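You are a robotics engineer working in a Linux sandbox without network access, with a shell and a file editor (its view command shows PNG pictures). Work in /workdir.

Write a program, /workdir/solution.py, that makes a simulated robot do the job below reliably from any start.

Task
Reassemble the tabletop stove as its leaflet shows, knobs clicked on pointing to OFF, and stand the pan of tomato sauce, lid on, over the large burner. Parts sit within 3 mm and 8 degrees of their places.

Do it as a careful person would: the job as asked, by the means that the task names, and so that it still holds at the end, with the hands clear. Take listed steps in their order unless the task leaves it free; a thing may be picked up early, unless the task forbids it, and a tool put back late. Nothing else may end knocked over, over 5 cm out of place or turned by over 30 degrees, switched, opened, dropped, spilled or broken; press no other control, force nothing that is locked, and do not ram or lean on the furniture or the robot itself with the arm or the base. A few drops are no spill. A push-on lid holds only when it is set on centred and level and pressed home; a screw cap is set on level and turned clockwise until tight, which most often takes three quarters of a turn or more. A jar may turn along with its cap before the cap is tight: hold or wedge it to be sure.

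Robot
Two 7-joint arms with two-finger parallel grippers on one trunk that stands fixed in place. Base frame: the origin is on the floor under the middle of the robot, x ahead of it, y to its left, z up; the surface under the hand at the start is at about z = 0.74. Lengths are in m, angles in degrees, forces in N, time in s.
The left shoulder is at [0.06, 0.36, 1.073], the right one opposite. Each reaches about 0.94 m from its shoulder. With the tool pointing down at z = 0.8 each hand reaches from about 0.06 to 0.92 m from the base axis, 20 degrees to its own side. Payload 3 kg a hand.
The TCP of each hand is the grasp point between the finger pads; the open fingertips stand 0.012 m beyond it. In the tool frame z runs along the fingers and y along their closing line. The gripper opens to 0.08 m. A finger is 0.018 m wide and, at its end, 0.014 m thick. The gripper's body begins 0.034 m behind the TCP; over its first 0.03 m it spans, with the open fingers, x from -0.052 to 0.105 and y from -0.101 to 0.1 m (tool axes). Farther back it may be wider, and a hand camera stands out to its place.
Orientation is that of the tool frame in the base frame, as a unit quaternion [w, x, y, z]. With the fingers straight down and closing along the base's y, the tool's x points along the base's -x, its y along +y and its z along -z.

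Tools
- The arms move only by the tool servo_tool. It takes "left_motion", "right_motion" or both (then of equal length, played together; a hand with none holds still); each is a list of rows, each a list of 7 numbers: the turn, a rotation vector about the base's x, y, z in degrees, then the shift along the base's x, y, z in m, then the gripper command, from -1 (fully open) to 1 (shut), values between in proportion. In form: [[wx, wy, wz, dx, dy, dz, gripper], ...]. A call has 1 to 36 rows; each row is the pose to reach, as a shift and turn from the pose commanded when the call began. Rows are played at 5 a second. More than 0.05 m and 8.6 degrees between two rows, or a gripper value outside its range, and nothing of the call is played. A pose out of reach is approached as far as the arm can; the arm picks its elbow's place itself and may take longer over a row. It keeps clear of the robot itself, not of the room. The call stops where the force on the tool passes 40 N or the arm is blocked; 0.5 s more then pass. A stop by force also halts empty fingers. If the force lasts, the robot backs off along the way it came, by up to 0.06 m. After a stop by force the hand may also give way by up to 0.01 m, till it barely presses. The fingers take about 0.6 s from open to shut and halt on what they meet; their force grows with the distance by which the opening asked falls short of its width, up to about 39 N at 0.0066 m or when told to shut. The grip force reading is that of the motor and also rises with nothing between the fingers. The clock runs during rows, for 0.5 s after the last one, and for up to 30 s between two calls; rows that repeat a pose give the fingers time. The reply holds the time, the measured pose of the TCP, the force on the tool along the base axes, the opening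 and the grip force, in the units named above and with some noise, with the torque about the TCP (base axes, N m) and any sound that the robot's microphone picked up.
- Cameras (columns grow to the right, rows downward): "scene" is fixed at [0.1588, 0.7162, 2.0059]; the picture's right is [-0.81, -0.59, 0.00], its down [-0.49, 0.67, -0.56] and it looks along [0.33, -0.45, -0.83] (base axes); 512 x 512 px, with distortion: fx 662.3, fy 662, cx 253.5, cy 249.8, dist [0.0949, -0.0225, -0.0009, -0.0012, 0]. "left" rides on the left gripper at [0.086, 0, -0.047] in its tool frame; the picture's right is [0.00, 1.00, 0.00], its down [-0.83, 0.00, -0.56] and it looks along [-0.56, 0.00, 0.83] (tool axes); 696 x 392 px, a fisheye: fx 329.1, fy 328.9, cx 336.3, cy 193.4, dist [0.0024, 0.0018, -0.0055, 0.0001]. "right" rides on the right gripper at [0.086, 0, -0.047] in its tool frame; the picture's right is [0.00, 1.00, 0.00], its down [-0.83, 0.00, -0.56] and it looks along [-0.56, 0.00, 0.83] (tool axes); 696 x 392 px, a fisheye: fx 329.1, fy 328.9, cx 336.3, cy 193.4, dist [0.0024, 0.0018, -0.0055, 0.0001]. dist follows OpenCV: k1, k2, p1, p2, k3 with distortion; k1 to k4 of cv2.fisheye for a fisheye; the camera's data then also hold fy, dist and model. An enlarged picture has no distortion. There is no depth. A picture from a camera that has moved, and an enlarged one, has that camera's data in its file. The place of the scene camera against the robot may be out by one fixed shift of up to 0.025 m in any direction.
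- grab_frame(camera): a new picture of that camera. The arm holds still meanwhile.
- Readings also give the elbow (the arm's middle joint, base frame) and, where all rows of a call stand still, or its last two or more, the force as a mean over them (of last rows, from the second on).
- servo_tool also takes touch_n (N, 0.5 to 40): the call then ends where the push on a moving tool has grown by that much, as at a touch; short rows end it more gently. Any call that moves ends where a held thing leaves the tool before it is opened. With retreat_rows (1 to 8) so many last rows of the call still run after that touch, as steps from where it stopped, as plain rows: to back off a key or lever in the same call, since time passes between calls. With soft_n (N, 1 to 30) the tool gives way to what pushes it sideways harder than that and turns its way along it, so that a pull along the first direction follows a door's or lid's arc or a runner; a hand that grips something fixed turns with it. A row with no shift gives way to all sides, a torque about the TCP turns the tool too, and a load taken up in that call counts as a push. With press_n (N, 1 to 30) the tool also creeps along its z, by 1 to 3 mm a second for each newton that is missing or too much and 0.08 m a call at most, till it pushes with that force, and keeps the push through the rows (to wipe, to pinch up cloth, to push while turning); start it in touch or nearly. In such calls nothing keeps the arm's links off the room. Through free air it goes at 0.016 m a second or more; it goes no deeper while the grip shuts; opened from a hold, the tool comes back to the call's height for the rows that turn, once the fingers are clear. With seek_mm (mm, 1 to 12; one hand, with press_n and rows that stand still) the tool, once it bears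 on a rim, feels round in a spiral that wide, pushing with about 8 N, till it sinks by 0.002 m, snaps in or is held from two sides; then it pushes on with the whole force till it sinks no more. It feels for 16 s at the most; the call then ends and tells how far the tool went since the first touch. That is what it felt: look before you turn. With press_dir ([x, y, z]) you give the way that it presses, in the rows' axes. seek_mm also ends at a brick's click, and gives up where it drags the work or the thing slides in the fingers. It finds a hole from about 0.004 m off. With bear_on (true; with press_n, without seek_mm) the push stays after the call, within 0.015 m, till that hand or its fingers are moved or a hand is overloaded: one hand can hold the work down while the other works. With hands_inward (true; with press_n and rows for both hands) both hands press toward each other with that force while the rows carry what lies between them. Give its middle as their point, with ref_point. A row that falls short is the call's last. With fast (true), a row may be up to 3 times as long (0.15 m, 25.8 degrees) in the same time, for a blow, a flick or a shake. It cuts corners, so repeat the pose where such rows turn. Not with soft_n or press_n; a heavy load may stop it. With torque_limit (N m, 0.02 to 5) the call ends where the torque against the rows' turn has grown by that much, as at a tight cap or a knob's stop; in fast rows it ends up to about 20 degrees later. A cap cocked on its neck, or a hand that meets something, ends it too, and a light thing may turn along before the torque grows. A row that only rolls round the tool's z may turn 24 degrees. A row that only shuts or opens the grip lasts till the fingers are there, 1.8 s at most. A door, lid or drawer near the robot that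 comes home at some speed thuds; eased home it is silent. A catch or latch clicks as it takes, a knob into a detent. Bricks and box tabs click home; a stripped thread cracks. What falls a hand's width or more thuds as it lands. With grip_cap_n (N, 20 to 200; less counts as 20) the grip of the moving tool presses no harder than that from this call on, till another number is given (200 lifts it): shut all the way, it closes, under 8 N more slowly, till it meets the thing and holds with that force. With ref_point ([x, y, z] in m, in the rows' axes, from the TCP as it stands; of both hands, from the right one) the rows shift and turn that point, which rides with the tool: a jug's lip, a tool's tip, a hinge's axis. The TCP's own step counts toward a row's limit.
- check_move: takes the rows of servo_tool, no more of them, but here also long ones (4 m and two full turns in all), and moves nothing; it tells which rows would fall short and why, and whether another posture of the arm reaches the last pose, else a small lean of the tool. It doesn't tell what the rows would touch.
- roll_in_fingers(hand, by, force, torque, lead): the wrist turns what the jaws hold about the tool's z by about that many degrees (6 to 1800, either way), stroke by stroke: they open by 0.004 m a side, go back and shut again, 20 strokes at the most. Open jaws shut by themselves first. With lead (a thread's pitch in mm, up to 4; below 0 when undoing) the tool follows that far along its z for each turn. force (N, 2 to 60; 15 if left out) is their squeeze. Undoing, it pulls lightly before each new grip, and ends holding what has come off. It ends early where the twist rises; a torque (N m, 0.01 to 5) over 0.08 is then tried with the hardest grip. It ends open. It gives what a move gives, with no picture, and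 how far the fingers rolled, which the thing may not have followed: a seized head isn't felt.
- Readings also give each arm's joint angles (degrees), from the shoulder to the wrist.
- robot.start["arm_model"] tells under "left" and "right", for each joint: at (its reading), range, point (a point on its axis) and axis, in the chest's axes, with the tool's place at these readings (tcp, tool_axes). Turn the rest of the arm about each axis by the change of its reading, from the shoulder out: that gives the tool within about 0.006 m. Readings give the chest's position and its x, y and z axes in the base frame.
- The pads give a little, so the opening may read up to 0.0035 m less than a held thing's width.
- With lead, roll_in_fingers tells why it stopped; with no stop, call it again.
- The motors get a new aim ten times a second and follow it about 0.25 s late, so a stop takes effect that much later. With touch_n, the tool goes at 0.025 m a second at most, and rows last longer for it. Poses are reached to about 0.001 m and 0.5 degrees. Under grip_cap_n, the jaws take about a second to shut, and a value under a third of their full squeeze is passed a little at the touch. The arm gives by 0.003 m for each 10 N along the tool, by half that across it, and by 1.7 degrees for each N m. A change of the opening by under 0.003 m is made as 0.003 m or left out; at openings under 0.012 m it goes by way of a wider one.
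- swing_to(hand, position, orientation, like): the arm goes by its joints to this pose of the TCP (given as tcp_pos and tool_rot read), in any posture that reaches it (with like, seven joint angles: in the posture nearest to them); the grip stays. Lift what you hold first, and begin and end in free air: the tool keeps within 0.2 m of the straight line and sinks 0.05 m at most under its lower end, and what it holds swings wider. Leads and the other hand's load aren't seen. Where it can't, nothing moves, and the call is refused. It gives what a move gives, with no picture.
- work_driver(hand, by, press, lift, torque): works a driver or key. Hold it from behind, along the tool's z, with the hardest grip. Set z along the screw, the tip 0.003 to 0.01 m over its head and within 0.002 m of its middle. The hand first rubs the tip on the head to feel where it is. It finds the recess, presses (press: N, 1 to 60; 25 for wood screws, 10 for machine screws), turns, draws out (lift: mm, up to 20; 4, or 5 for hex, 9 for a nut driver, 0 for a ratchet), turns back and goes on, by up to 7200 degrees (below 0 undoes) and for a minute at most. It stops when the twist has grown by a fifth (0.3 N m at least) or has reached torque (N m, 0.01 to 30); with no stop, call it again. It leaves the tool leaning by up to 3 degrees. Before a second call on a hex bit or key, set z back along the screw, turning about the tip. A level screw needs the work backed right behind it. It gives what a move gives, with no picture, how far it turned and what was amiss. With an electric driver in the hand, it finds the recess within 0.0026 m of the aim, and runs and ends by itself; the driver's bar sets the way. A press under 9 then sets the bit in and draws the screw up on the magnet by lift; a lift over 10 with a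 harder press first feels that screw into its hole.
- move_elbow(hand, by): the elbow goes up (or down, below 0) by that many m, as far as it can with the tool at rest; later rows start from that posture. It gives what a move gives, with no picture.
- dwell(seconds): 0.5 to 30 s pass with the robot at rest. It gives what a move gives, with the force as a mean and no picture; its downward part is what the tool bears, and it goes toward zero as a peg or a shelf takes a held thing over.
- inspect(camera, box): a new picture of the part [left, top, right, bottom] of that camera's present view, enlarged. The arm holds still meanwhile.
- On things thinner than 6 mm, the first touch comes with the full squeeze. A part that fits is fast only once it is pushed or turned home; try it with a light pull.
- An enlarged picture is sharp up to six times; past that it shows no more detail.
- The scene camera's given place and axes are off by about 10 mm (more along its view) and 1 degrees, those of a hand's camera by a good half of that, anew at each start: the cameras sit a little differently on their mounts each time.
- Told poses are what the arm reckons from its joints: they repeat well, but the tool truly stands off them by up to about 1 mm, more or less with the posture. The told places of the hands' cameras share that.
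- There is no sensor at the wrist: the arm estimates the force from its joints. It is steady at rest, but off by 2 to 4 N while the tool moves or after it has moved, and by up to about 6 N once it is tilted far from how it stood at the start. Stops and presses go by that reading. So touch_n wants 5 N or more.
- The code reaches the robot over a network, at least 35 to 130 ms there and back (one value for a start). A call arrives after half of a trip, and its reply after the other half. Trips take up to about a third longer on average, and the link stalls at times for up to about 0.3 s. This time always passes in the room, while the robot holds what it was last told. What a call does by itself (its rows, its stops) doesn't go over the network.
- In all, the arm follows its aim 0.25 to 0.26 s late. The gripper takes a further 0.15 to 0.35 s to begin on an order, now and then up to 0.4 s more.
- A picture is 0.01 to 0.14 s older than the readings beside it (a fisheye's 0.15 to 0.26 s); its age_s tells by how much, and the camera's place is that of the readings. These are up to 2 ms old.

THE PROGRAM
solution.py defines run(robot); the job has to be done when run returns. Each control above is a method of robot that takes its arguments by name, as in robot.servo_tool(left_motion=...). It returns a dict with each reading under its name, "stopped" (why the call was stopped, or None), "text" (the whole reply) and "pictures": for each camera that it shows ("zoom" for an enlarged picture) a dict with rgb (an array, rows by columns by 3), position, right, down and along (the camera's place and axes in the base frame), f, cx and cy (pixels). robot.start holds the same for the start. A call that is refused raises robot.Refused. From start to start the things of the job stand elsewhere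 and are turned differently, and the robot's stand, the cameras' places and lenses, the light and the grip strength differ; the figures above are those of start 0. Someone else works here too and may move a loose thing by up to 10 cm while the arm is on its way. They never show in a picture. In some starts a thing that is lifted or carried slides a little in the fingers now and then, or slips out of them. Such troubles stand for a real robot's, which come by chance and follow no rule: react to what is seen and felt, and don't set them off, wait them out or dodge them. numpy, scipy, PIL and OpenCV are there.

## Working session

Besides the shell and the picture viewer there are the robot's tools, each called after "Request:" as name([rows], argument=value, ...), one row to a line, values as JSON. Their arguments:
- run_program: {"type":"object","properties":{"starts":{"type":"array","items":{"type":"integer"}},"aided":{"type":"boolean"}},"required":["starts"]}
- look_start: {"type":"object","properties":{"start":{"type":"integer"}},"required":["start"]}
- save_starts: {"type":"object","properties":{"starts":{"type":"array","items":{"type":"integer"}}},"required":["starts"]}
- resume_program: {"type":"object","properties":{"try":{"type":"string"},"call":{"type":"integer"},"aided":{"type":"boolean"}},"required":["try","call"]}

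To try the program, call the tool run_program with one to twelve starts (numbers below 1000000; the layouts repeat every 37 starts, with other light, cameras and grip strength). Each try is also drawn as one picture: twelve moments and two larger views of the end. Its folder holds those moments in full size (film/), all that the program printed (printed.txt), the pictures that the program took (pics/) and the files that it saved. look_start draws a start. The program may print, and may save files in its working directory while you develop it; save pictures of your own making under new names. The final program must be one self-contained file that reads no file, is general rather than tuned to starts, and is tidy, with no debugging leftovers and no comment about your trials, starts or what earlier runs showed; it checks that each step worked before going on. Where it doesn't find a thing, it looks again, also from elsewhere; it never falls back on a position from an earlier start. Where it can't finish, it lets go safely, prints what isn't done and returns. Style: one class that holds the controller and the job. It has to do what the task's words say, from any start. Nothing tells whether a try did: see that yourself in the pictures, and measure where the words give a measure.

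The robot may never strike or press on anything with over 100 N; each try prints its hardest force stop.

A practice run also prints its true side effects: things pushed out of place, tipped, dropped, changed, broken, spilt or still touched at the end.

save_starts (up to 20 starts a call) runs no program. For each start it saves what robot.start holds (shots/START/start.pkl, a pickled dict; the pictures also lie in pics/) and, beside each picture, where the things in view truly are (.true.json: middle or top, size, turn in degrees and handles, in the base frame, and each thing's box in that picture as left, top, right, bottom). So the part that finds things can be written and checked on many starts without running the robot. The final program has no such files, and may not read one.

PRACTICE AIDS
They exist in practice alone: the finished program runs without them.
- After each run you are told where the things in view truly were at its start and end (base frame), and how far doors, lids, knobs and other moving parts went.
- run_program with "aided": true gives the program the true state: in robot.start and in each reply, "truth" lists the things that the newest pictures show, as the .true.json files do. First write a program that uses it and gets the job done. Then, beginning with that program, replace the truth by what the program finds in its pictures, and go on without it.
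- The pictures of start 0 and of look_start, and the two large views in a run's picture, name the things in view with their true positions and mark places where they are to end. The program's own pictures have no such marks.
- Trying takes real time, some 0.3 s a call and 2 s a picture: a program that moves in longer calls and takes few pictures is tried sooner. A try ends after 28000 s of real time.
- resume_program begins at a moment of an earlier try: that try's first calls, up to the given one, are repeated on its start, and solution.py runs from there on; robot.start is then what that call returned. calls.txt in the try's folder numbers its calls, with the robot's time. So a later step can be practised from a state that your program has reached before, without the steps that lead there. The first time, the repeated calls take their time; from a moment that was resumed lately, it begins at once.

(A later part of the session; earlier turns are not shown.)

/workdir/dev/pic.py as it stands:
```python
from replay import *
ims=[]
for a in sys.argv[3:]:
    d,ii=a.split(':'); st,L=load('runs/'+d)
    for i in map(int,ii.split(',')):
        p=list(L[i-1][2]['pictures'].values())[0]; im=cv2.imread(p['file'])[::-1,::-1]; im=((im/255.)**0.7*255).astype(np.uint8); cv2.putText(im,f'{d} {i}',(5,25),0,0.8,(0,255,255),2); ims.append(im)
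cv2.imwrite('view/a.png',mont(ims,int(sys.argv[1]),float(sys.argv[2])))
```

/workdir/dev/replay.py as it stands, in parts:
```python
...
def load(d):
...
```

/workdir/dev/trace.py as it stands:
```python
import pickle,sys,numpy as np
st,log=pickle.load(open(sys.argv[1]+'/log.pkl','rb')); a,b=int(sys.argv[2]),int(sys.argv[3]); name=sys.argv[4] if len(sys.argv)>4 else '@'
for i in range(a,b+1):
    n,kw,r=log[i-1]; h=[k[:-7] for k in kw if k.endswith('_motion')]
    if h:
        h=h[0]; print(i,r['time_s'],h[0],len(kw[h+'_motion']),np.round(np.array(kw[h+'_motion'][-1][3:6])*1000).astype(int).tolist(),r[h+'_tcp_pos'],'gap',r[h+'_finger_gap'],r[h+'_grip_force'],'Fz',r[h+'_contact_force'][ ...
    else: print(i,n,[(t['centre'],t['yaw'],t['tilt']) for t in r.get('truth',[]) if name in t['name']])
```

Request:
run_program(starts=[19,31,24,20,5,27,6,8,9,10], aided=true)

```text
start 19: the program ran to its end; ended at 766 s after 404 calls; force stops 0; side effects: none; picture: runs/015_start19/film.png
truly, at the start (base frame, m): tabletop stove middle [0.611, -0.096, 0.779], turned -91.0 degrees; mixer tube middle [0.827, 0.071, 0.755], turned -75.0 degrees; large burner crown middle [0.67, 0.369, 0.749], turned -44.0 degrees; large flame cap middle [0.782, -0.141, 0.745], turned -97.0 degrees; pan stand middle [0.613, 0.216, 0.766], turned -85.0 degrees; mixer tube middle [0.755, -0.072, 0.755], turned -112.0 degrees; medium burner crown middle [0.937, 0.289, 0.749], turned -97.0 degrees; medium flame cap middle [0.769, -0.223, 0.745], turned -80.0 degrees; pan stand middle [0.76, 0.206, 0.766], turned -89.0 degrees; mixer tube middle [0.811, -0.058, 0.755], turned -58.0 degrees; small burner crown middle [0.801, 0.435, 0.749], turned -41.0 degrees;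 small flame cap middle [0.832, -0.317, 0.745], turned -101.0 degrees; pan stand middle [0.504, 0.379, 0.766], turned -62.0 degrees; small sauce pan middle [0.902, -0.501, 0.762], turned -114.0 degrees; pan lid middle [0.688, -0.439, 0.759], turned -91.0 degrees; control knob middle [0.504, -0.39, 0.752], turned -95.0 degrees
truly, at the end (base frame, m): tabletop stove middle [0.611, -0.096, 0.779], turned -91.0 degrees; large burner crown middle [0.636, 0.049, 0.815], turned -91.0 degrees; large flame cap middle [0.641, 0.049, 0.826], turned -108.0 degrees; pan stand middle [0.637, -0.241, 0.816], turned -91.0 degrees; medium burner crown middle [0.635, -0.097, 0.815], turned -92.0 degrees; medium flame cap middle [0.64, -0.097, 0.826], turned -82.0 degrees; pan stand middle [0.641, 0.049, 0.816], turned -91.0 degrees; small burner crown middle [0.632, -0.241, 0.815], turned -90.0 degrees; small flame cap middle [0.637, -0.242, 0.826], turned -100.0 degrees; pan stand middle [0.639, -0.096, 0.816], turned -91.0 degrees; small sauce pan middle [0.623, 0.1, 0.864], turned 109.0 degrees; pan lid middle [0.641, 0.048, 0.9], turned -92.0 degrees; control knob middle [0.534, -0.24, 0.805], turned -91.0 degrees; control knob middle [0.539, 0.05, 0.805], turned -91.0 degrees; control knob middle [0.537, -0.095, 0.805], turned -91.0 degrees; screw band middle [0.58, 0.52, 0.75], turned -90.0 degrees
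Setback: something has been moved.
The stove is assembled and the lidded pan stands on it.

start 31: the program ran to its end; ended at 781 s after 412 calls; force stops 0; side effects: none; picture: runs/015_start31/film.png
truly, at the start (base frame, m): tabletop stove middle [0.636, -0.1, 0.779], turned -94.0 degrees; mixer tube middle [0.837, 0.064, 0.755], turned -88.0 degrees; large burner crown middle [0.665, 0.376, 0.749], turned -105.0 degrees; large flame cap middle [0.817, -0.124, 0.745], turned -87.0 degrees; pan stand middle [0.606, 0.205, 0.766], turned -88.0 degrees; mixer tube middle [0.833, -0.017, 0.755], turned -78.0 degrees; medium burner crown middle [0.88, 0.338, 0.749], turned -115.0 degrees; medium flame cap middle [0.8, -0.213, 0.745], turned -86.0 degrees; pan stand middle [0.756, 0.219, 0.766], turned -85.0 degrees; mixer tube middle [0.78, -0.042, 0.755], turned -80.0 degrees; small burner crown middle [0.802, 0.432, 0.749], turned -30.0 degrees; small flame cap middle [0.822, -0.291, 0.745], turned -79.0 degrees; pan stand middle [0.515, 0.385, 0.766], turned -88.0 degrees; small sauce pan middle [0.898, -0.489, 0.762], turned -112.0 degrees; pan lid middle [0.685, -0.468, 0.759], turned -92.0 degrees; control knob middle [0.45, -0.33, 0.752], turned -96.0 degrees
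truly, at the end (base frame, m): tabletop stove middle [0.636, -0.1, 0.779], turned -94.0 degrees; large burner crown middle [0.669, 0.043, 0.815], turned -93.0 degrees; large flame cap middle [0.674, 0.044, 0.826], turned -56.0 degrees; pan stand middle [0.655, -0.246, 0.816], turned -94.0 degrees; medium burner crown middle [0.659, -0.101, 0.815], turned -94.0 degrees; medium flame cap middle [0.664, -0.102, 0.826], turned -60.0 degrees; pan stand middle [0.672, 0.043, 0.816], turned -94.0 degrees; small burner crown middle [0.651, -0.246, 0.815], turned -93.0 degrees; small flame cap middle [0.655, -0.246, 0.826], turned -83.0 degrees; pan stand middle [0.664, -0.102, 0.816], turned -94.0 degrees; small sauce pan middle [0.658, 0.096, 0.864], turned 106.0 degrees; pan lid middle [0.673, 0.044, 0.9], turned -95.0 degrees; control knob middle [0.571, 0.05, 0.805], turned -94.0 degrees; control knob middle [0.562, -0.095, 0.805], turned -94.0 degrees; control knob middle [0.553, -0.24, 0.805], turned -94.0 degrees; jar lid middle [0.57, 0.603, 0.747], turned -90.0 degrees
The stove is assembled and the lidded pan stands on it.

start 24: the program ran to its end; ended at 1518 s after 638 calls; force stops 0; side effects: none; picture: runs/015_start24/film.png
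truly, at the start (base frame, m): tabletop stove middle [0.629, -0.127, 0.779], turned -92.0 degrees; mixer tube middle [0.827, 0.007, 0.755], turned -79.0 degrees; large burner crown middle [0.667, 0.394, 0.749], turned -106.0 degrees; large flame cap middle [0.813, -0.094, 0.745], turned -95.0 degrees; pan stand middle [0.504, 0.19, 0.766], turned -101.0 degrees; mixer tube middle [0.836, -0.025, 0.755], turned -78.0 degrees; medium burner crown middle [0.876, 0.338, 0.749], turned -139.0 degrees; medium flame cap middle [0.811, -0.205, 0.745], turned -92.0 degrees; pan stand middle [0.824, 0.199, 0.766], turned -122.0 degrees; mixer tube middle [0.782, -0.013, 0.755], turned -79.0 degrees; small burner crown middle [0.756, 0.416, 0.749], turned -8.0 degrees; small flame cap middle [0.829, -0.312, 0.745], turned -72.0 degrees; pan stand middle [0.509, 0.399, 0.766], turned -112.0 degrees; small sauce pan middle [0.865, -0.502, 0.762], turned -90.0 degrees; pan lid middle [0.68, -0.466, 0.759], turned -84.0 degrees; control knob middle [0.449, -0.341, 0.752], turned -96.0 degrees
truly, at the end (base frame, m): tabletop stove middle [0.629, -0.127, 0.779], turned -92.0 degrees; large burner crown middle [0.659, 0.017, 0.815], turned -92.0 degrees; large flame cap middle [0.663, 0.017, 0.826], turned -118.0 degrees; pan stand middle [0.652, -0.272, 0.816], turned -92.0 degrees; medium burner crown middle [0.653, -0.127, 0.815], turned -92.0 degrees; medium flame cap middle [0.657, -0.128, 0.826], turned -25.0 degrees; pan stand middle [0.662, 0.017, 0.816], turned -92.0 degrees; small burner crown middle [0.648, -0.273, 0.815], turned -92.0 degrees; small flame cap middle [0.653, -0.273, 0.826], turned -74.0 degrees; pan stand middle [0.657, -0.128, 0.816], turned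 -92.0 degrees; small sauce pan middle [0.865, -0.502, 0.762], turned -90.0 degrees; pan lid middle [0.68, -0.466, 0.759], turned -84.0 degrees; control knob middle [0.56, 0.021, 0.805], turned -92.0 degrees; control knob middle [0.555, -0.124, 0.805], turned -92.0 degrees; control knob middle [0.55, -0.269, 0.805], turned -92.0 degrees; jar lid middle [0.57, 0.603, 0.747], turned -90.0 degrees
Setback: the right arm was held up on its way.
Setback: the right arm was held up on its way.
Setback: the right arm was held up on its way.
Setback: the right arm was held up on its way.
Setback: the right arm was held up on its way.
Setback: the right arm was held up on its way.
Setback: the right arm was held up on its way.
Setback: the right arm was held up on its way.
Setback: the right arm was held up on its way.
Setback: the right arm was held up on its way.
Setback: the right arm was held up on its way.
Setback: the right arm was held up on its way.
Setback: the right arm was held up on its way.
Setback: the right arm was held up on its way.
Not done. Still to be fitted: pan, lid.

start 20: the program ran to its end; ended at 1034 s after 376 calls; force stops 0; side effects: none; picture: runs/015_start20/film.png
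truly, at the start (base frame, m): tabletop stove middle [0.604, -0.104, 0.779], turned -95.0 degrees; mixer tube middle [0.837, 0.105, 0.755], turned -72.0 degrees; large burner crown middle [0.726, 0.343, 0.749], turned -70.0 degrees; large flame cap middle [0.787, -0.073, 0.745], turned -91.0 degrees; pan stand middle [0.535, 0.216, 0.766], turned -94.0 degrees; mixer tube middle [0.765, -0.017, 0.755], turned -95.0 degrees; medium burner crown middle [0.932, 0.277, 0.749], turned -92.0 degrees; medium flame cap middle [0.8, -0.15, 0.745], turned -81.0 degrees; pan stand middle [0.744, 0.215, 0.766], turned -80.0 degrees; mixer tube middle [0.811, 0.017, 0.755], turned -93.0 degrees; small burner crown middle [0.842, 0.349, 0.749], turned -46.0 degrees; small flame cap middle [0.821, -0.257, 0.745], turned -97.0 degrees; pan stand middle [0.589, 0.373, 0.766], turned -102.0 degrees; small sauce pan middle [0.906, -0.509, 0.762], turned -94.0 degrees; pan lid middle [0.678, -0.45, 0.759], turned -87.0 degrees; control knob middle [0.56, -0.402, 0.752], turned -84.0 degrees
truly, at the end (base frame, m): tabletop stove middle [0.604, -0.104, 0.779], turned -95.0 degrees; mixer tube middle [0.632, -0.107, 0.809], turned -67.0 degrees; large burner crown middle [0.679, 0.198, 0.756], turned -100.0 degrees; large flame cap middle [0.787, -0.073, 0.745], turned -91.0 degrees; pan stand middle [0.535, 0.216, 0.766], turned -94.0 degrees; mixer tube middle [0.646, 0.037, 0.809], turned -90.0 degrees; medium burner crown middle [0.627, -0.107, 0.815], turned -95.0 degrees; medium flame cap middle [0.8, -0.15, 0.745], turned -81.0 degrees; pan stand middle [0.745, 0.214, 0.766], turned -80.0 degrees; mixer tube middle [0.619, -0.251, 0.809], turned -88.0 degrees; small burner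 crown middle [0.615, -0.251, 0.815], turned -95.0 degrees; small flame cap middle [0.821, -0.257, 0.745], turned -97.0 degrees; pan stand middle [0.589, 0.373, 0.766], turned -102.0 degrees; small sauce pan middle [0.906, -0.509, 0.762], turned -94.0 degrees; pan lid middle [0.678, -0.45, 0.759], turned -87.0 degrees; control knob middle [0.56, -0.402, 0.752], turned -84.0 degrees
Setback: the right camera cannot make out the stove.
Setback: the large crown slipped out of the fingers.
Setback: there is no way to carry the large crown.
Setback: there is no way to carry the large crown.
Setback: there is no way to carry the large crown.
Setback: there is no way to carry the large crown.
Setback: there is no way to carry the large crown.
Setback: there is no way to carry the large crown.
Setback: there is no way to carry the large crown.
Setback: there is no way to carry the large crown.
Setback: something has been moved.
Setback: there is no way to carry the large crown.
Setback: there is no way to carry the large crown.
Not done. Still to be fitted: knob, stand, knob, stand, knob, stand, pan, lid, large crown, large cap, medium cap, small cap.

start 5: the program ran to its end; ended at 751 s after 405 calls; force stops 0; side effects: none; picture: runs/015_start5/film.png
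truly, at the start (base frame, m): tabletop stove middle [0.627, -0.101, 0.779], turned -93.0 degrees; mixer tube middle [0.768, 0.078, 0.755], turned -106.0 degrees; large burner crown middle [0.687, 0.384, 0.749], turned -69.0 degrees; large flame cap middle [0.803, -0.145, 0.745], turned -100.0 degrees; pan stand middle [0.571, 0.22, 0.766], turned -94.0 degrees; mixer tube middle [0.782, -0.049, 0.755], turned -115.0 degrees; medium burner crown middle [0.867, 0.25, 0.749], turned -151.0 degrees; medium flame cap middle [0.801, -0.239, 0.745], turned -74.0 degrees; pan stand middle [0.733, 0.217, 0.766], turned -91.0 degrees; mixer tube middle [0.835, -0.021, 0.755], turned -115.0 degrees; small burner crown middle [0.811, 0.449, 0.749], turned -24.0 degrees; small flame cap middle [0.792, -0.313, 0.745], turned -84.0 degrees; pan stand middle [0.542, 0.383, 0.766], turned -67.0 degrees; small sauce pan middle [0.877, -0.489, 0.762], turned -102.0 degrees; pan lid middle [0.684, -0.446, 0.759], turned -83.0 degrees; control knob middle [0.566, -0.37, 0.752], turned -60.0 degrees
truly, at the end (base frame, m): tabletop stove middle [0.627, -0.101, 0.779], turned -93.0 degrees; large burner crown middle [0.658, 0.042, 0.815], turned -93.0 degrees; large flame cap middle [0.662, 0.042, 0.826], turned -112.0 degrees; pan stand middle [0.648, -0.248, 0.816], turned -93.0 degrees; medium burner crown middle [0.65, -0.103, 0.815], turned -93.0 degrees; medium flame cap middle [0.655, -0.102, 0.826], turned -57.0 degrees; pan stand middle [0.663, 0.042, 0.816], turned -93.0 degrees; small burner crown middle [0.643, -0.248, 0.815], turned -92.0 degrees; small flame cap middle [0.647, -0.247, 0.826], turned -96.0 degrees; pan stand middle [0.655, -0.104, 0.816], turned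 -93.0 degrees; small sauce pan middle [0.647, 0.094, 0.864], turned 107.0 degrees; pan lid middle [0.663, 0.041, 0.9], turned -87.0 degrees; control knob middle [0.553, -0.097, 0.805], turned -94.0 degrees; control knob middle [0.561, 0.048, 0.805], turned -93.0 degrees; control knob middle [0.545, -0.242, 0.805], turned -93.0 degrees; jar lid middle [0.57, 0.603, 0.747], turned -90.0 degrees
The stove is assembled and the lidded pan stands on it.

start 27: the program ran to its end; ended at 895 s after 459 calls; force stops 1, the hardest at 40 N; side effects: none; picture: runs/015_start27/film.png
truly, at the start (base frame, m): tabletop stove middle [0.594, -0.126, 0.779], turned -84.0 degrees; mixer tube middle [0.8, 0.097, 0.755], turned -54.0 degrees; large burner crown middle [0.723, 0.339, 0.749], turned -82.0 degrees; large flame cap middle [0.773, -0.135, 0.745], turned -95.0 degrees; pan stand middle [0.61, 0.198, 0.766], turned -86.0 degrees; mixer tube middle [0.781, 0.055, 0.755], turned -64.0 degrees; medium burner crown middle [0.925, 0.33, 0.749], turned -159.0 degrees; medium flame cap middle [0.768, -0.226, 0.745], turned -89.0 degrees; pan stand middle [0.834, 0.199, 0.766], turned -82.0 degrees; mixer tube middle [0.807, 0.005, 0.755], turned -98.0 degrees; small burner crown middle [0.824, 0.358, 0.749], turned -43.0 degrees; small flame cap middle [0.819, -0.313, 0.745], turned -85.0 degrees; pan stand middle [0.591, 0.401, 0.766], turned -74.0 degrees; small sauce pan middle [0.817, -0.507, 0.763], turned -91.0 degrees; pan lid middle [0.677, -0.45, 0.759], turned -90.0 degrees; control knob middle [0.533, -0.393, 0.752], turned -72.0 degrees
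truly, at the end (base frame, m): tabletop stove middle [0.594, -0.126, 0.779], turned -84.0 degrees; large burner crown middle [0.604, 0.02, 0.815], turned -84.0 degrees; large flame cap middle [0.608, 0.021, 0.826], turned -99.0 degrees; pan stand middle [0.636, -0.268, 0.816], turned -84.0 degrees; medium burner crown middle [0.618, -0.124, 0.815], turned -85.0 degrees; medium flame cap middle [0.622, -0.124, 0.826], turned -74.0 degrees; pan stand middle [0.608, 0.021, 0.816], turned -85.0 degrees; small burner crown middle [0.633, -0.269, 0.815], turned -84.0 degrees; small flame cap middle [0.637, -0.268, 0.826], turned -89.0 degrees; pan stand middle [0.622, -0.123, 0.816], turned -84.0 degrees; small sauce pan middle [0.585, 0.069, 0.864], turned 116.0 degrees; pan lid middle [0.609, 0.02, 0.9], turned -94.0 degrees; control knob middle [0.521, -0.134, 0.805], turned -84.0 degrees; control knob middle [0.506, 0.011, 0.805], turned -85.0 degrees; control knob middle [0.535, -0.278, 0.805], turned -85.0 degrees; jar lid middle [0.57, 0.603, 0.747], turned -90.0 degrees
Setback: the right camera cannot make out the stove.
Setback: the hand met something on its way down to the knob.
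Setback: something has been moved.
The stove is assembled and the lidded pan stands on it.

start 6: the program ran to its end; ended at 878 s after 464 calls; force stops 2, the hardest at 40 N; side effects: none; picture: runs/015_start6/film.png
truly, at the start (base frame, m): tabletop stove middle [0.586, -0.106, 0.779], turned -96.0 degrees; mixer tube middle [0.689, 0.157, 0.755], turned -73.0 degrees; large burner crown middle [0.707, 0.289, 0.749], turned -86.0 degrees; large flame cap middle [0.799, -0.101, 0.745], turned -58.0 degrees; pan stand middle [0.568, 0.222, 0.766], turned -89.0 degrees; mixer tube middle [0.83, 0.062, 0.755], turned -58.0 degrees; medium burner crown middle [0.824, 0.341, 0.749], turned -115.0 degrees; medium flame cap middle [0.819, -0.243, 0.745], turned -91.0 degrees; pan stand middle [0.845, 0.205, 0.766], turned -99.0 degrees; mixer tube middle [0.813, 0.027, 0.755], turned -125.0 degrees; small burner crown middle [0.915, 0.371, 0.749], turned -38.0 degrees; small flame cap middle [0.802, -0.338, 0.745], turned -76.0 degrees; pan stand middle [0.547, 0.377, 0.766], turned -74.0 degrees; small sauce pan middle [0.857, -0.508, 0.762], turned -88.0 degrees; pan lid middle [0.679, -0.441, 0.759], turned -97.0 degrees; control knob middle [0.521, -0.382, 0.752], turned -52.0 degrees
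truly, at the end (base frame, m): tabletop stove middle [0.586, -0.106, 0.779], turned -96.0 degrees; large burner crown middle [0.627, 0.035, 0.815], turned -96.0 degrees; large flame cap middle [0.63, 0.035, 0.826], turned -55.0 degrees; pan stand middle [0.631, 0.034, 0.816], turned -96.0 degrees; medium burner crown middle [0.61, -0.11, 0.815], turned -96.0 degrees; medium flame cap middle [0.616, -0.11, 0.826], turned -126.0 degrees; pan stand middle [0.599, -0.253, 0.816], turned -96.0 degrees; small burner crown middle [0.594, -0.253, 0.815], turned -96.0 degrees; small flame cap middle [0.599, -0.254, 0.826], turned -103.0 degrees; pan stand middle [0.615, -0.11, 0.816], turned -97.0 degrees; small sauce pan middle [0.618, 0.088, 0.864], turned 104.0 degrees; pan lid middle [0.631, 0.036, 0.9], turned -92.0 degrees; control knob middle [0.513, -0.098, 0.805], turned -96.0 degrees; control knob middle [0.497, -0.243, 0.805], turned -96.0 degrees; control knob middle [0.528, 0.046, 0.805], turned -97.0 degrees; jar lid middle [0.57, 0.603, 0.747], turned -90.0 degrees
Setback: the knob does not click on.
The stove is assembled and the lidded pan stands on it.

start 8: the program ran to its end; ended at 800 s after 428 calls; force stops 0; side effects: none; picture: runs/015_start8/film.png
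truly, at the start (base frame, m): tabletop stove middle [0.622, -0.126, 0.779], turned -89.0 degrees; mixer tube middle [0.758, 0.042, 0.755], turned -106.0 degrees; large burner crown middle [0.721, 0.34, 0.749], turned -67.0 degrees; large flame cap middle [0.825, -0.141, 0.745], turned -92.0 degrees; pan stand middle [0.548, 0.184, 0.766], turned -101.0 degrees; mixer tube middle [0.793, 0.032, 0.755], turned -94.0 degrees; medium burner crown middle [0.899, 0.215, 0.749], turned -89.0 degrees; medium flame cap middle [0.82, -0.223, 0.745], turned -104.0 degrees; pan stand middle [0.753, 0.193, 0.766], turned -78.0 degrees; mixer tube middle [0.818, -0.03, 0.755], turned -92.0 degrees; small burner crown middle [0.779, 0.449, 0.749], turned -4.0 degrees; small flame cap middle [0.79, -0.327, 0.745], turned -65.0 degrees; pan stand middle [0.58, 0.339, 0.766], turned -82.0 degrees; small sauce pan middle [0.851, -0.506, 0.762], turned -92.0 degrees; pan lid middle [0.684, -0.473, 0.759], turned -93.0 degrees; control knob middle [0.474, -0.398, 0.752], turned -39.0 degrees
truly, at the end (base frame, m): tabletop stove middle [0.622, -0.126, 0.779], turned -89.0 degrees; large burner crown middle [0.644, 0.019, 0.815], turned -89.0 degrees; large flame cap middle [0.649, 0.019, 0.826], turned -91.0 degrees; pan stand middle [0.652, -0.272, 0.816], turned -90.0 degrees; medium burner crown middle [0.646, -0.126, 0.815], turned -88.0 degrees; medium flame cap middle [0.651, -0.126, 0.826], turned -101.0 degrees; pan stand middle [0.648, 0.019, 0.816], turned -89.0 degrees; small burner crown middle [0.647, -0.272, 0.815], turned -90.0 degrees; small flame cap middle [0.651, -0.271, 0.826], turned -64.0 degrees; pan stand middle [0.651, -0.126, 0.816], turned -90.0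 degrees; small sauce pan middle [0.631, 0.07, 0.864], turned 111.0 degrees; pan lid middle [0.65, 0.02, 0.9], turned -93.0 degrees; control knob middle [0.547, 0.018, 0.805], turned -90.0 degrees; control knob middle [0.548, -0.127, 0.805], turned -90.0 degrees; control knob middle [0.549, -0.272, 0.805], turned -90.0 degrees; jar lid middle [0.57, 0.603, 0.747], turned -90.0 degrees
Setback: the lid is not between the fingers.
The stove is assembled and the lidded pan stands on it.

start 9: the program ran to its end; ended at 754 s after 407 calls; force stops 0; side effects: none; picture: runs/015_start9/film.png
truly, at the start (base frame, m): tabletop stove middle [0.617, -0.118, 0.779], turned -86.0 degrees; mixer tube middle [0.707, 0.178, 0.755], turned -86.0 degrees; large burner crown middle [0.707, 0.343, 0.749], turned -71.0 degrees; large flame cap middle [0.79, -0.141, 0.745], turned -81.0 degrees; pan stand middle [0.546, 0.197, 0.766], turned -79.0 degrees; mixer tube middle [0.764, 0.065, 0.755], turned -101.0 degrees; medium burner crown middle [0.857, 0.316, 0.749], turned -119.0 degrees; medium flame cap middle [0.797, -0.23, 0.745], turned -86.0 degrees; pan stand middle [0.803, 0.201, 0.766], turned -91.0 degrees; mixer tube middle [0.773, -0.03, 0.755], turned -98.0 degrees; small burner crown middle [0.721, 0.431, 0.749], turned -44.0 degrees; small flame cap middle [0.786, -0.335, 0.745], turned -100.0 degrees; pan stand middle [0.583, 0.409, 0.766], turned -83.0 degrees; small sauce pan middle [0.865, -0.517, 0.762], turned -110.0 degrees; pan lid middle [0.671, -0.436, 0.759], turned -90.0 degrees; control knob middle [0.492, -0.414, 0.752], turned -92.0 degrees
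truly, at the end (base frame, m): tabletop stove middle [0.617, -0.118, 0.779], turned -86.0 degrees; large burner crown middle [0.629, 0.029, 0.815], turned -83.0 degrees; large flame cap middle [0.633, 0.029, 0.826], turned -124.0 degrees; pan stand middle [0.656, -0.261, 0.816], turned -86.0 degrees; medium burner crown middle [0.641, -0.116, 0.815], turned -86.0 degrees; medium flame cap middle [0.646, -0.116, 0.826], turned -81.0 degrees; pan stand middle [0.634, 0.03, 0.816], turned -86.0 degrees; small burner crown middle [0.652, -0.26, 0.815], turned -86.0 degrees; small flame cap middle [0.657, -0.259, 0.826], turned -106.0 degrees; pan stand middle [0.646, -0.115, 0.816], turned -86.0 degrees; small sauce pan middle [0.612, 0.077, 0.864], turned 115.0 degrees; pan lid middle [0.635, 0.029, 0.9], turned -85.0 degrees; control knob middle [0.532, 0.021, 0.805], turned -85.0 degrees; control knob middle [0.543, -0.123, 0.805], turned -86.0 degrees; control knob middle [0.555, -0.268, 0.805], turned -86.0 degrees; jar lid middle [0.57, 0.603, 0.747], turned -90.0 degrees
The stove is assembled and the lidded pan stands on it.

start 10: the program ran to its end; ended at 732 s after 395 calls; force stops 0; side effects: none; picture: runs/015_start10/film.png
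truly, at the start (base frame, m): tabletop stove middle [0.614, -0.115, 0.779], turned -91.0 degrees; mixer tube middle [0.708, 0.18, 0.755], turned -97.0 degrees; large burner crown middle [0.712, 0.341, 0.749], turned -102.0 degrees; large flame cap middle [0.79, -0.116, 0.745], turned -94.0 degrees; pan stand middle [0.587, 0.205, 0.766], turned -69.0 degrees; mixer tube middle [0.762, 0.027, 0.755], turned -116.0 degrees; medium burner crown middle [0.861, 0.355, 0.749], turned -152.0 degrees; medium flame cap middle [0.8, -0.212, 0.745], turned -96.0 degrees; pan stand middle [0.813, 0.19, 0.766], turned -97.0 degrees; mixer tube middle [0.815, 0.023, 0.755], turned -57.0 degrees; small burner crown middle [0.706, 0.442, 0.749], turned -44.0 degrees; small flame cap middle [0.777, -0.283, 0.745], turned -104.0 degrees; pan stand middle [0.534, 0.4, 0.766], turned -102.0 degrees; small sauce pan middle [0.856, -0.509, 0.762], turned -97.0 degrees; pan lid middle [0.672, -0.443, 0.759], turned -92.0 degrees; control knob middle [0.452, -0.326, 0.752], turned -72.0 degrees
truly, at the end (base frame, m): tabletop stove middle [0.614, -0.115, 0.779], turned -91.0 degrees; large burner crown middle [0.639, 0.03, 0.815], turned -91.0 degrees; large flame cap middle [0.644, 0.03, 0.826], turned -125.0 degrees; pan stand middle [0.64, -0.259, 0.816], turned -91.0 degrees; medium burner crown middle [0.639, -0.115, 0.815], turned -91.0 degrees; medium flame cap middle [0.644, -0.115, 0.826], turned -97.0 degrees; pan stand middle [0.644, 0.03, 0.816], turned -91.0 degrees; small burner crown middle [0.636, -0.26, 0.815], turned -91.0 degrees; small flame cap middle [0.641, -0.26, 0.826], turned -105.0 degrees; pan stand middle [0.641, -0.115, 0.816], turned -91.0 degrees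; small sauce pan middle [0.626, 0.081, 0.864], turned 109.0 degrees; pan lid middle [0.644, 0.029, 0.9], turned -92.0 degrees; control knob middle [0.541, 0.031, 0.805], turned -91.0 degrees; control knob middle [0.54, -0.114, 0.805], turned -90.0 degrees; control knob middle [0.538, -0.259, 0.805], turned -90.0 degrees; jar lid middle [0.57, 0.603, 0.747], turned -90.0 degrees
The stove is assembled and the lidded pan stands on it.
```

```bash
cd /workdir && cat /tmp/fp.txt | cut -c1-260; python3 dev/sum.py runs/015_start{19,31,5,27,6,8,9,10} | cut -c1-150; grep -h calibrated runs/015*/dbg.txt | sed 's/\[.*\] \(0\.[0-9]* \[\)/\1/' | cut -c1-90
```

```text
runs/014_start14 [(1.64, 8), (1.0, 311), (1.11, 271), (1.44, 6)]
     tube (0.68, 0.96, 81, [0.81, 0.06]); knob (0.89, 0.83, 110, [0.5, -0.47]); medium crown (0.37, 0.21, 418, [0.73, 0.37]); small crown (0.42, 0.2, 230, [0.57, 0.6]); large cap (0.62, 0.38, 105, [0.93, -0.22]); medium cap (0.92, 0.21, 62, [0.77, -0.05]); sma
runs/014_start2 [(1.63, 10), (0.4, 172), (1.15, 266), (1.5, 10)]
     tube (0.65, 0.32, 82, [0.79, -0.01]); knob (0.94, 0.6, 110, [0.42, -0.37]); small crown (0.49, 0.21, 220, [0.57, 0.67]); large cap (0.63, 0.33, 107, [0.92, -0.25]); medium cap (0.66, 0.22, 90, [0.92, -0.25]); small cap (0.83, 0.32, 74, [0.93, -0.32])
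runs/014_start20 [(1.6, 8), (0.85, 176), (1.12, 326), (1.43, 11)]
     tube (0.85, 0.21, 65, [0.87, 0.11]); knob (0.93, 0.85, 111, [0.48, -0.48]); large crown (0.49, 0.2, 283, [0.86, 0.08]); medium crown (0.39, 0.39, 267, [0.89, 0.07]); small crown (0.42, 0.43, 219, [0.89, 0.07]); large cap (0.57, 0.3, 107, [0.94, -0.26]); m
runs/014_start27 [(1.64, 1), (1.12, 324), (2.0, 275), (1.46, 5)]
     tube (0.46, 0.56, 82, [0.68, 0.5]); knob (0.81, 0.8, 111, [0.47, -0.44]); medium crown (0.37, 0.24, 240, [0.65, 0.69]); large cap (0.62, 0.35, 107, [0.93, -0.25]); medium cap (0.65, 0.26, 90, [0.93, -0.26]); small cap (0.79, 0.37, 74, [0.93, -0.32])
runs/014_start3 [(1.6, 4), (1.0, 220), (1.15, 317), (1.37, 2)]
     tube (0.58, 0.56, 81, [0.65, 0.5]); knob (0.9, 0.66, 216, [0.43, -0.42]); large crown (0.4, 0.41, 302, [0.89, 0.08]); medium crown (0.38, 0.22, 225, [0.65, 0.68]); large cap (0.52, 0.34, 106, [0.95, -0.23]); medium cap (0.66, 0.29, 90, [0.95, -0.3]); smal
runs/014_start5 [(1.55, 6), (1.0, 315), (1.17, 306), (1.38, 6)]
     tube (0.51, 0.51, 167, [0.77, 0.53]); knob (0.88, 0.64, 104, [0.46, -0.37]); medium crown (0.4, 0.22, 208, [0.65, 0.68]); small crown (0.39, 0.21, 207, [0.65, 0.68]); large cap (0.59, 0.38, 106, [0.95, -0.23]); medium cap (0.64, 0.3, 90, [0.95, -0.29]); s
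runs/014_start7 [(1.57, 2), (0.86, 4), (1.15, 316), (1.42, 6)]
     tube (0.54, 0.51, 196, [0.77, 0.52]); knob (0.73, 0.8, 107, [0.55, -0.44]); small crown (0.4, 0.27, 230, [0.67, 0.58]); large cap (0.61, 0.27, 106, [1.05, 0.52]); medium cap (0.63, 0.26, 90, [0.94, -0.31]); small cap (0.77, 0.29, 74, [0.94, -0.25])
== runs/015_start19 404 calls; checks 18 max xy 1.0 min found 0.53 jams 2 seeks 0
      [76]    hold [ 2.9  0.  -1.5] [-0.   3.5  0.1] 0.89 55
   [111] TROUBLE something has been moved 
== runs/015_start31 412 calls; checks 18 max xy 1.3 min found 0.5 jams 2 seeks 0
      [335]    hold [ 0.4  0.  -0.5] [-0.1  4.   0.1] 0.83 367
== runs/015_start5 405 calls; checks 18 max xy 1.4 min found 0.54 jams 0 seeks 0
      [50]    hold [-0.6  0.   2.5] [-0.   0.3 -0. ] 0.91 51
      [247]    hold [ 2.5  0.  -2.8] [-0.5  4.  -0.1] 0.85 71
      [249]    hold [-2.4 -0.   2. ] [-0.1 -2.  -0. ] 0.9 70
== runs/015_start27 459 calls; checks 18 max xy 0.9 min found 0.5 jams 1 seeks 0
   [19] TROUBLE the right camera cannot make out the stove 
      [188]    hold [-0.7  0.1  0.2] [-0.4 -3.7 -0.2] 0.82 207
   [277] TROUBLE the hand met something on its way down to the knob 
   [322] TROUBLE something has been moved 
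== runs/015_start6 464 calls; checks 18 max xy 1.3 min found 0.5 jams 8 seeks 0
      [274]    hold [ 0.5 -0.  -5.5] [ 0.2  0.5 -0. ] 0.75 78
   [302] TROUBLE the knob does not click on 
== runs/015_start8 428 calls; checks 18 max xy 1.2 min found 0.62 jams 1 seeks 0
      [178]    hold [ 2.  -0.2 -5. ] [ 0.  -0.7 -0. ] 0.71 248
   [402] TROUBLE the lid is not between the fingers 
== runs/015_start9 407 calls; checks 18 max xy 1.8 min found 0.6 jams 1 seeks 0
      [137]    hold [-0.7  0.   0.2] [-0.3 -5.9 -0.4] 0.72 259
== runs/015_start10 395 calls; checks 18 max xy 1.2 min found 0.53 jams 0 seeks 0
0.63 [0.87, 0.86, 0.85, 0.84, 0.86, 0.85]
0.5 [0.87, 0.86, 0.89, 0.85, 0.87, 0.85]
0.57 [0.83, 0.81, 0.83, 0.83, 0.79, 0.79]
0.58 [0.85, 0.82, 0.84, 0.84, 0.82, 0.82]
0.93 [0.86, 0.85, 0.84, 0.85, 0.85, 0.84]
0.48 [0.87, 0.86, 0.88, 0.85, 0.86, 0.86]
0.49 [0.84, 0.84, 0.81, 0.82, 0.79, 0.81]
0.53 [0.87, 0.86, 0.88, 0.84, 0.85, 0.84]
0.74 [0.85, 0.84, 0.82, 0.83, 0.82, 0.83]
0.52 [0.86, 0.83, 0.88, 0.84, 0.84, 0.83]
0.46 [0.84, 0.84, 0.82, 0.83, 0.79, 0.81]
0.48 [0.85, 0.84, 0.85, 0.83, 0.82, 0.81]
0.6 [0.85, 0.85, 0.83, 0.84, 0.84, 0.84]
0.44 [0.86, 0.87, 0.89, 0.85, 0.85, 0.85]
0.52 [0.81, 0.81, 0.79, 0.78, 0.78, 0.79]
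0.55 [0.82, 0.82, 0.82, 0.81, 0.79, 0.79]
0.62 [0.87, 0.87, 0.85, 0.86, 0.85, 0.87]
0.7 [0.8, 0.78, 0.81, 0.78, 0.76, 0.76]
0.52 [0.86, 0.86, 0.83, 0.84, 0.83, 0.84]
0.66 [0.83, 0.83, 0.85, 0.8, 0.79, 0.81]
```

```bash
cd /workdir && grep -n -m1 -B12 -A3 "TROUBLE" runs/015_start24/dbg.txt | cut -c1-150
```

```text
204-[334]    short 0.4 off [-0.  -0.4] push 1.5
205-[335]    close [823.4 198.3 740.3  57.9   0.2] 0.86 358 off [-0.3  0.2 -0.1]
206-[336]    gap 0.0057 of 0.006
207-[341]    hold [ 0.  -0.2  0.1] [0.  0.1 0.1] 0.89 350
208-[341]    base [-0.5  0.2  0. ] 0.79 84
209-[343]    hold [-0. -0. -0.] [-0. -0.  0.] 0.87 349
210-[343]    base [-0.   0.1  0.2] 0.74 191
211-[345]    short -0.3 off [-0.4 -0.4] push 4.0
212-[349]    base [ 0.  -0.  -0.3] 0.81 110
213-[349]    CHECK stand [-0.2  0.2 -0. ] [ 0. -0. -0.] 0.86 383
214-[349] push [ 865.6 -448.3  740.   -90.3    0. ] to [ 865.6 -448.3  740.  -126.3    0. ] 1.9
215-[352]    miss [15.9 -0.9 12.8] [ 2.5 -0.9 -7. ]
216:[352] TROUBLE the right arm was held up on its way
217-[370] found lid [ 680.9 -467.3  739.3    0.     0. ] 0.86 0.65
218-[370] found pan [ 865.5 -448.   740.3  -90.5    0.1] 0.63 0.26
219-[370] push [ 865.5 -448.   740.   -90.5    0. ] to [ 865.5 -448.   740.  -126.5    0. ] 1.9
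```

```bash
cd /workdir && python3 - <<'EOF'
import pickle,numpy as np
st,log=pickle.load(open('runs/015_start24/log.pkl','rb'))
print([(j['range']) for j in st['arm_model']['right']['joints']] if 'joints' in st['arm_model']['right'] else st['arm_model']['right'])
for i in (349,350,351,352,353):
    n,kw,r=log[i-1]
    if n=='servo_tool': print(i,len(kw['right_motion']),np.round(kw['right_motion'][-1],3).tolist(),r['right_tcp_pos'],r['right_joint angles'],r['right_elbow'],r['stopped'], r['text'].split('\n')[-1][:200])
EOF
sed -n '/^\[26[6-9]\]/p;/^\[2[7-9][0-9]\]/p;/^\[30[0-9]\]/p' runs/015_start6/dbg.txt | cut -c1-100 | head -60
```

```text
{'at': [6.82, -18.88, 8.62, 133.58, 3.04, 65.16, 13.75], 'range': [[-164.0, 164.0], [-99.0, 99.0], [-164.0, 164.0], [6.0, 174.0], [-164.0, 164.0], [-33.0, 179.0], [-209.0, 119.0]], 'point': [[0.06, -0.36, 0.0], [0.06, -0.36, 0.0], [-0.0415, -0.3721, 0.299], [0.0336, -0.3507, 0.3254], [0.4048, -0.2558, 0.2386], [0.4048, -0.2558, 0.2386], [0.4902, -0.235, 0.1316]], 'axis': [[0.0, 0.0, 1.0], [-0.1188, 0.9929, 0.0], [-0.3213, -0.0384, 0.9462], [-0.2582, 0.9649, -0.0485], [0.8815, 0.2147, -0.4206], [-0.2369, 0.9715, -0.0004], [-0.0003, -0.0005, -1.0]], 'slides': [False, False, False, False, False, False, False], 'tcp': [0.4902, -0.235, 0.0316], 'tool_axes': [[-1.0, 0.0009, 0.0003], [0.0009, 1.0, -0.0005], [-0.0003, -0.0005, -1.0]]}
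[267]    above [ 522.4 -382.1  739.1   38.4    0. ] 0.88 111
[268]    short 0.5 off [-0.4 -0.1] push 0.2
[269]    close [ 521.6 -382.1  740.1   38.1    0.1] 0.86 98 off [-0.3  0.4  0.5]
[270]    ! the force on the tool passed its limit at 40  None
[270]    gap 0.0112 of 0.0112
[274]    hold [ 0.5 -0.  -5.5] [ 0.2  0.5 -0. ] 0.75 78
[274]    base [-0.6 -0.1  0.5] 0.73 100
[276]    hold [-0.2 -0.   0.1] [-0.1 -0.2 -0.1] 0.79 78
[276]    base [-0.2  0.1  0.2] 0.79 165
[278]    short 0.9 off [0.1 0.2] push 4.0
[279]    ! the force on the tool changed by as much as w snap
[279]    short -0.2 off [ 0.3 -0.1] push -3.8
[283]    base [-0.1  0.1  0. ] 0.97 40
[283]    CHECK knob [-0.   0.  -0.2] [-0.1 -0.5 -0. ] 0.79 112
[283] 510s knob [ 622.1 -564.9  740.  -155.5    0. ] -> place right [25. -0.] [  0.529   0.046   0.8
[287]    above [ 621.9 -562.9  738.9 -144.8    0. ] 0.63 115
[288]    short 0.8 off [-0.2 -0.3] push 2.1
[289]    close [ 621.9 -562.8  739.2 -144.9    0. ] 0.59 95 off [ 0.4  0.2 -0.5]
[290]    gap 0.0112 of 0.0112
[295]    hold [-0.3 -0.   0.2] [ 0.1  0.4 -0.2] 0.7 73
[295]    base [-0.   0.1  0.3] 0.72 100
[297]    hold [-0.2  0.1  0.2] [-0.2 -0.2 -0.3] 0.77 73
[297]    base [0.1 0.  0.1] 0.75 148
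[299]    short 0.6 off [-0.  0.] push 4.8
[300]    ! the force on the tool changed by as much as w None
[300]    short 0.6 off [-0.3  0.2] push -1.8
[301]    ! the force on the tool changed by as much as w None
[301]    short 0.1 off [0.3 0.3] push 0.5
[302]    ! the force on the tool changed by as much as w None
[302]    short 0.1 off [0.3 0.3] push 0.1
[302] TROUBLE the knob does not click on
[307]    hold [-0.1  0.1  0.6] [-0.2 -1.5  1.3] 0.78 73
[309]    ! the force on the tool changed by as much as w None
[309]    short 0.6 off [-0.5 -0. ] push 1.0Traceback (most recent call last):
  File "<stdin>", line 6, in <module>
KeyError: 'right_motion'
```

```bash
cd /workdir && grep "found knob" runs/015_start6/dbg.txt | cut -c1-100; sed -n '/^\[3[2-4][0-9]\]/p' runs/015_start6/dbg.txt | head -12| cut -c1-100; python3 dev/trace.py runs/015_start6 287 289 knob | cut -c1-250; python3 dev/pic.py 3 0.75 015_start6:287,289,295; python3 - <<'EOF'
import pickle,numpy as np
st,log=pickle.load(open('runs/015_start24/log.pkl','rb'))
for i in (349,350,351,352,353,354,355):
    n,kw,r=log[i-1]
    for h in ('left','right'):
      if h+'_motion' in kw: print(i,h,len(kw[h+'_motion']),np.round(kw[h+'_motion'][-1],3).tolist(),r[h+'_tcp_pos'],r[h+'_joint angles'],r[h+'_elbow'],r['stopped'], r['text'].split('\n')[-1][:200])
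EOF
```

```text
[40] found knob [ 522.2 -382.7  739.7   38.6    0. ] 0.83 0.52
[40] found knob [ 526.  -459.7  739.2  -23.7    0. ] 0.8 0.51
[40] found knob [ 622.1 -564.9  739.9 -155.5    0. ] 0.77 0.47
[328] found knob [419.7 -19.6 739.8 171.9   0. ] 0.75 0.33
[328] found lid [ 680.  -441.3  740.4    0.     0. ] 0.85 0.64
[328] found stand [845.4 205.6 739.4  81.2   0. ] 0.86 0.36
[328] found stand [568.6 222.2 740.1   1.2   0. ] 0.86 0.35
[328] found stand [547.2 376.9 740.   15.9   0. ] 0.85 0.34
[328] found knob [419.7 -19.6 739.8 171.9   0. ] 0.75 0.33
[328] found pan [ 856.2 -454.6  740.7  -88.7    0. ] 0.59 0.23
[328] 584s knob [419.7 -19.6 740.  171.9   0. ] -> place left [-8. -0.] [  0.529   0.046   0.818 173
[331]    above [419.8 -20.4 739.  169.1   0. ] 0.85 109
[332]    short 0.5 off [ 0.  -0.2] push 1.2
[333]    close [419.  -20.6 739.8 170.1   0.1] 0.78 94 off [-0.8 -0.1  0.3]
[335]    ! the force on the tool passed its limit at 40  None
[335]    gap 0.0112 of 0.0112
287 grab_frame [([0.513, -0.098, 0.805], -96.0, 0)]
288 519.6 r 16 [-1, 2, -71] [0.6217, -0.5632, 0.7654] gap 0.0192 0.1 Fz 2.4  
289 inspect [([0.513, -0.098, 0.805], -96.0, 0)]
350 left 20 [-3.286, 7.745, -42.718, -0.271, 0.591, 0.137, 0.658] [0.36, 0.5798, 1.0499] [104.4, 37.1, -143.0, 150.3, 24.0, 63.2, -55.9] [0.0741, 0.2137, 1.365] None chest axes: [[1.0, 0.0001, 0.0], [-0.0001, 1.0, 0.0], [0.0, 0.0, 1.0]]
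351 right 17 [-7.323, 7.319, 89.584, 0.263, 0.006, -0.085, 1.0] [0.6227, -0.5546, 0.9846] [-138.2, -25.0, 117.2, 116.5, 17.0, 49.8, -119.0] [0.2341, -0.3029, 1.3431] None chest axes: [[1.0, 0.0, 0.0], [0.0, 1.0, -0.0001], [0.0, 0.0001, 1.0]]
352 right 17 [-7.278, -7.513, 89.441, 0.263, 0.006, -0.086, 1.0] [0.8662, -0.5474, 0.9058] [-163.7, -68.6, 125.1, 61.4, 61.7, 56.5, -208.6] [0.378, -0.337, 1.1439] None chest axes: [[1.0, 0.0001, 0.0], [-0.0001, 1.0, 0.0001], [0.0, -0.0001, 1.0]]
353 right 3 [0.0, 0.0, 0.0, 0.0, 0.0, 0.0, 0.8] [0.8663, -0.5471, 0.906] [-163.6, -68.5, 125.2, 61.5, 61.7, 56.4, -208.6] [0.378, -0.337, 1.1439] None chest axes: [[1.0, 0.0, 0.0], [0.0, 1.0, 0.0], [0.0, 0.0, 1.0]]
354 right 3 [0.158, -0.021, -0.0, 0.0, 0.0, 0.02, 0.8] [0.8662, -0.5472, 0.9254] [-163.4, -67.2, 124.3, 61.4, 61.0, 57.9, -208.2] [0.3761, -0.3371, 1.1531] None chest axes: [[1.0, 0.0, 0.0], [0.0, 1.0, 0.0], [0.0, 0.0, 1.0]]
355 right 4 [0.046, -0.006, 0.0, 0.0, 0.0, 0.05, 0.8] [0.866, -0.547, 0.9753] [-163.3, -64.1, 122.1, 60.0, 59.1, 62.2, -206.8] [0.371, -0.3401, 1.172] None chest axes: [[1.0, 0.0, 0.0], [0.0, 1.0, 0.0], [0.0, 0.0, 1.0]]
```

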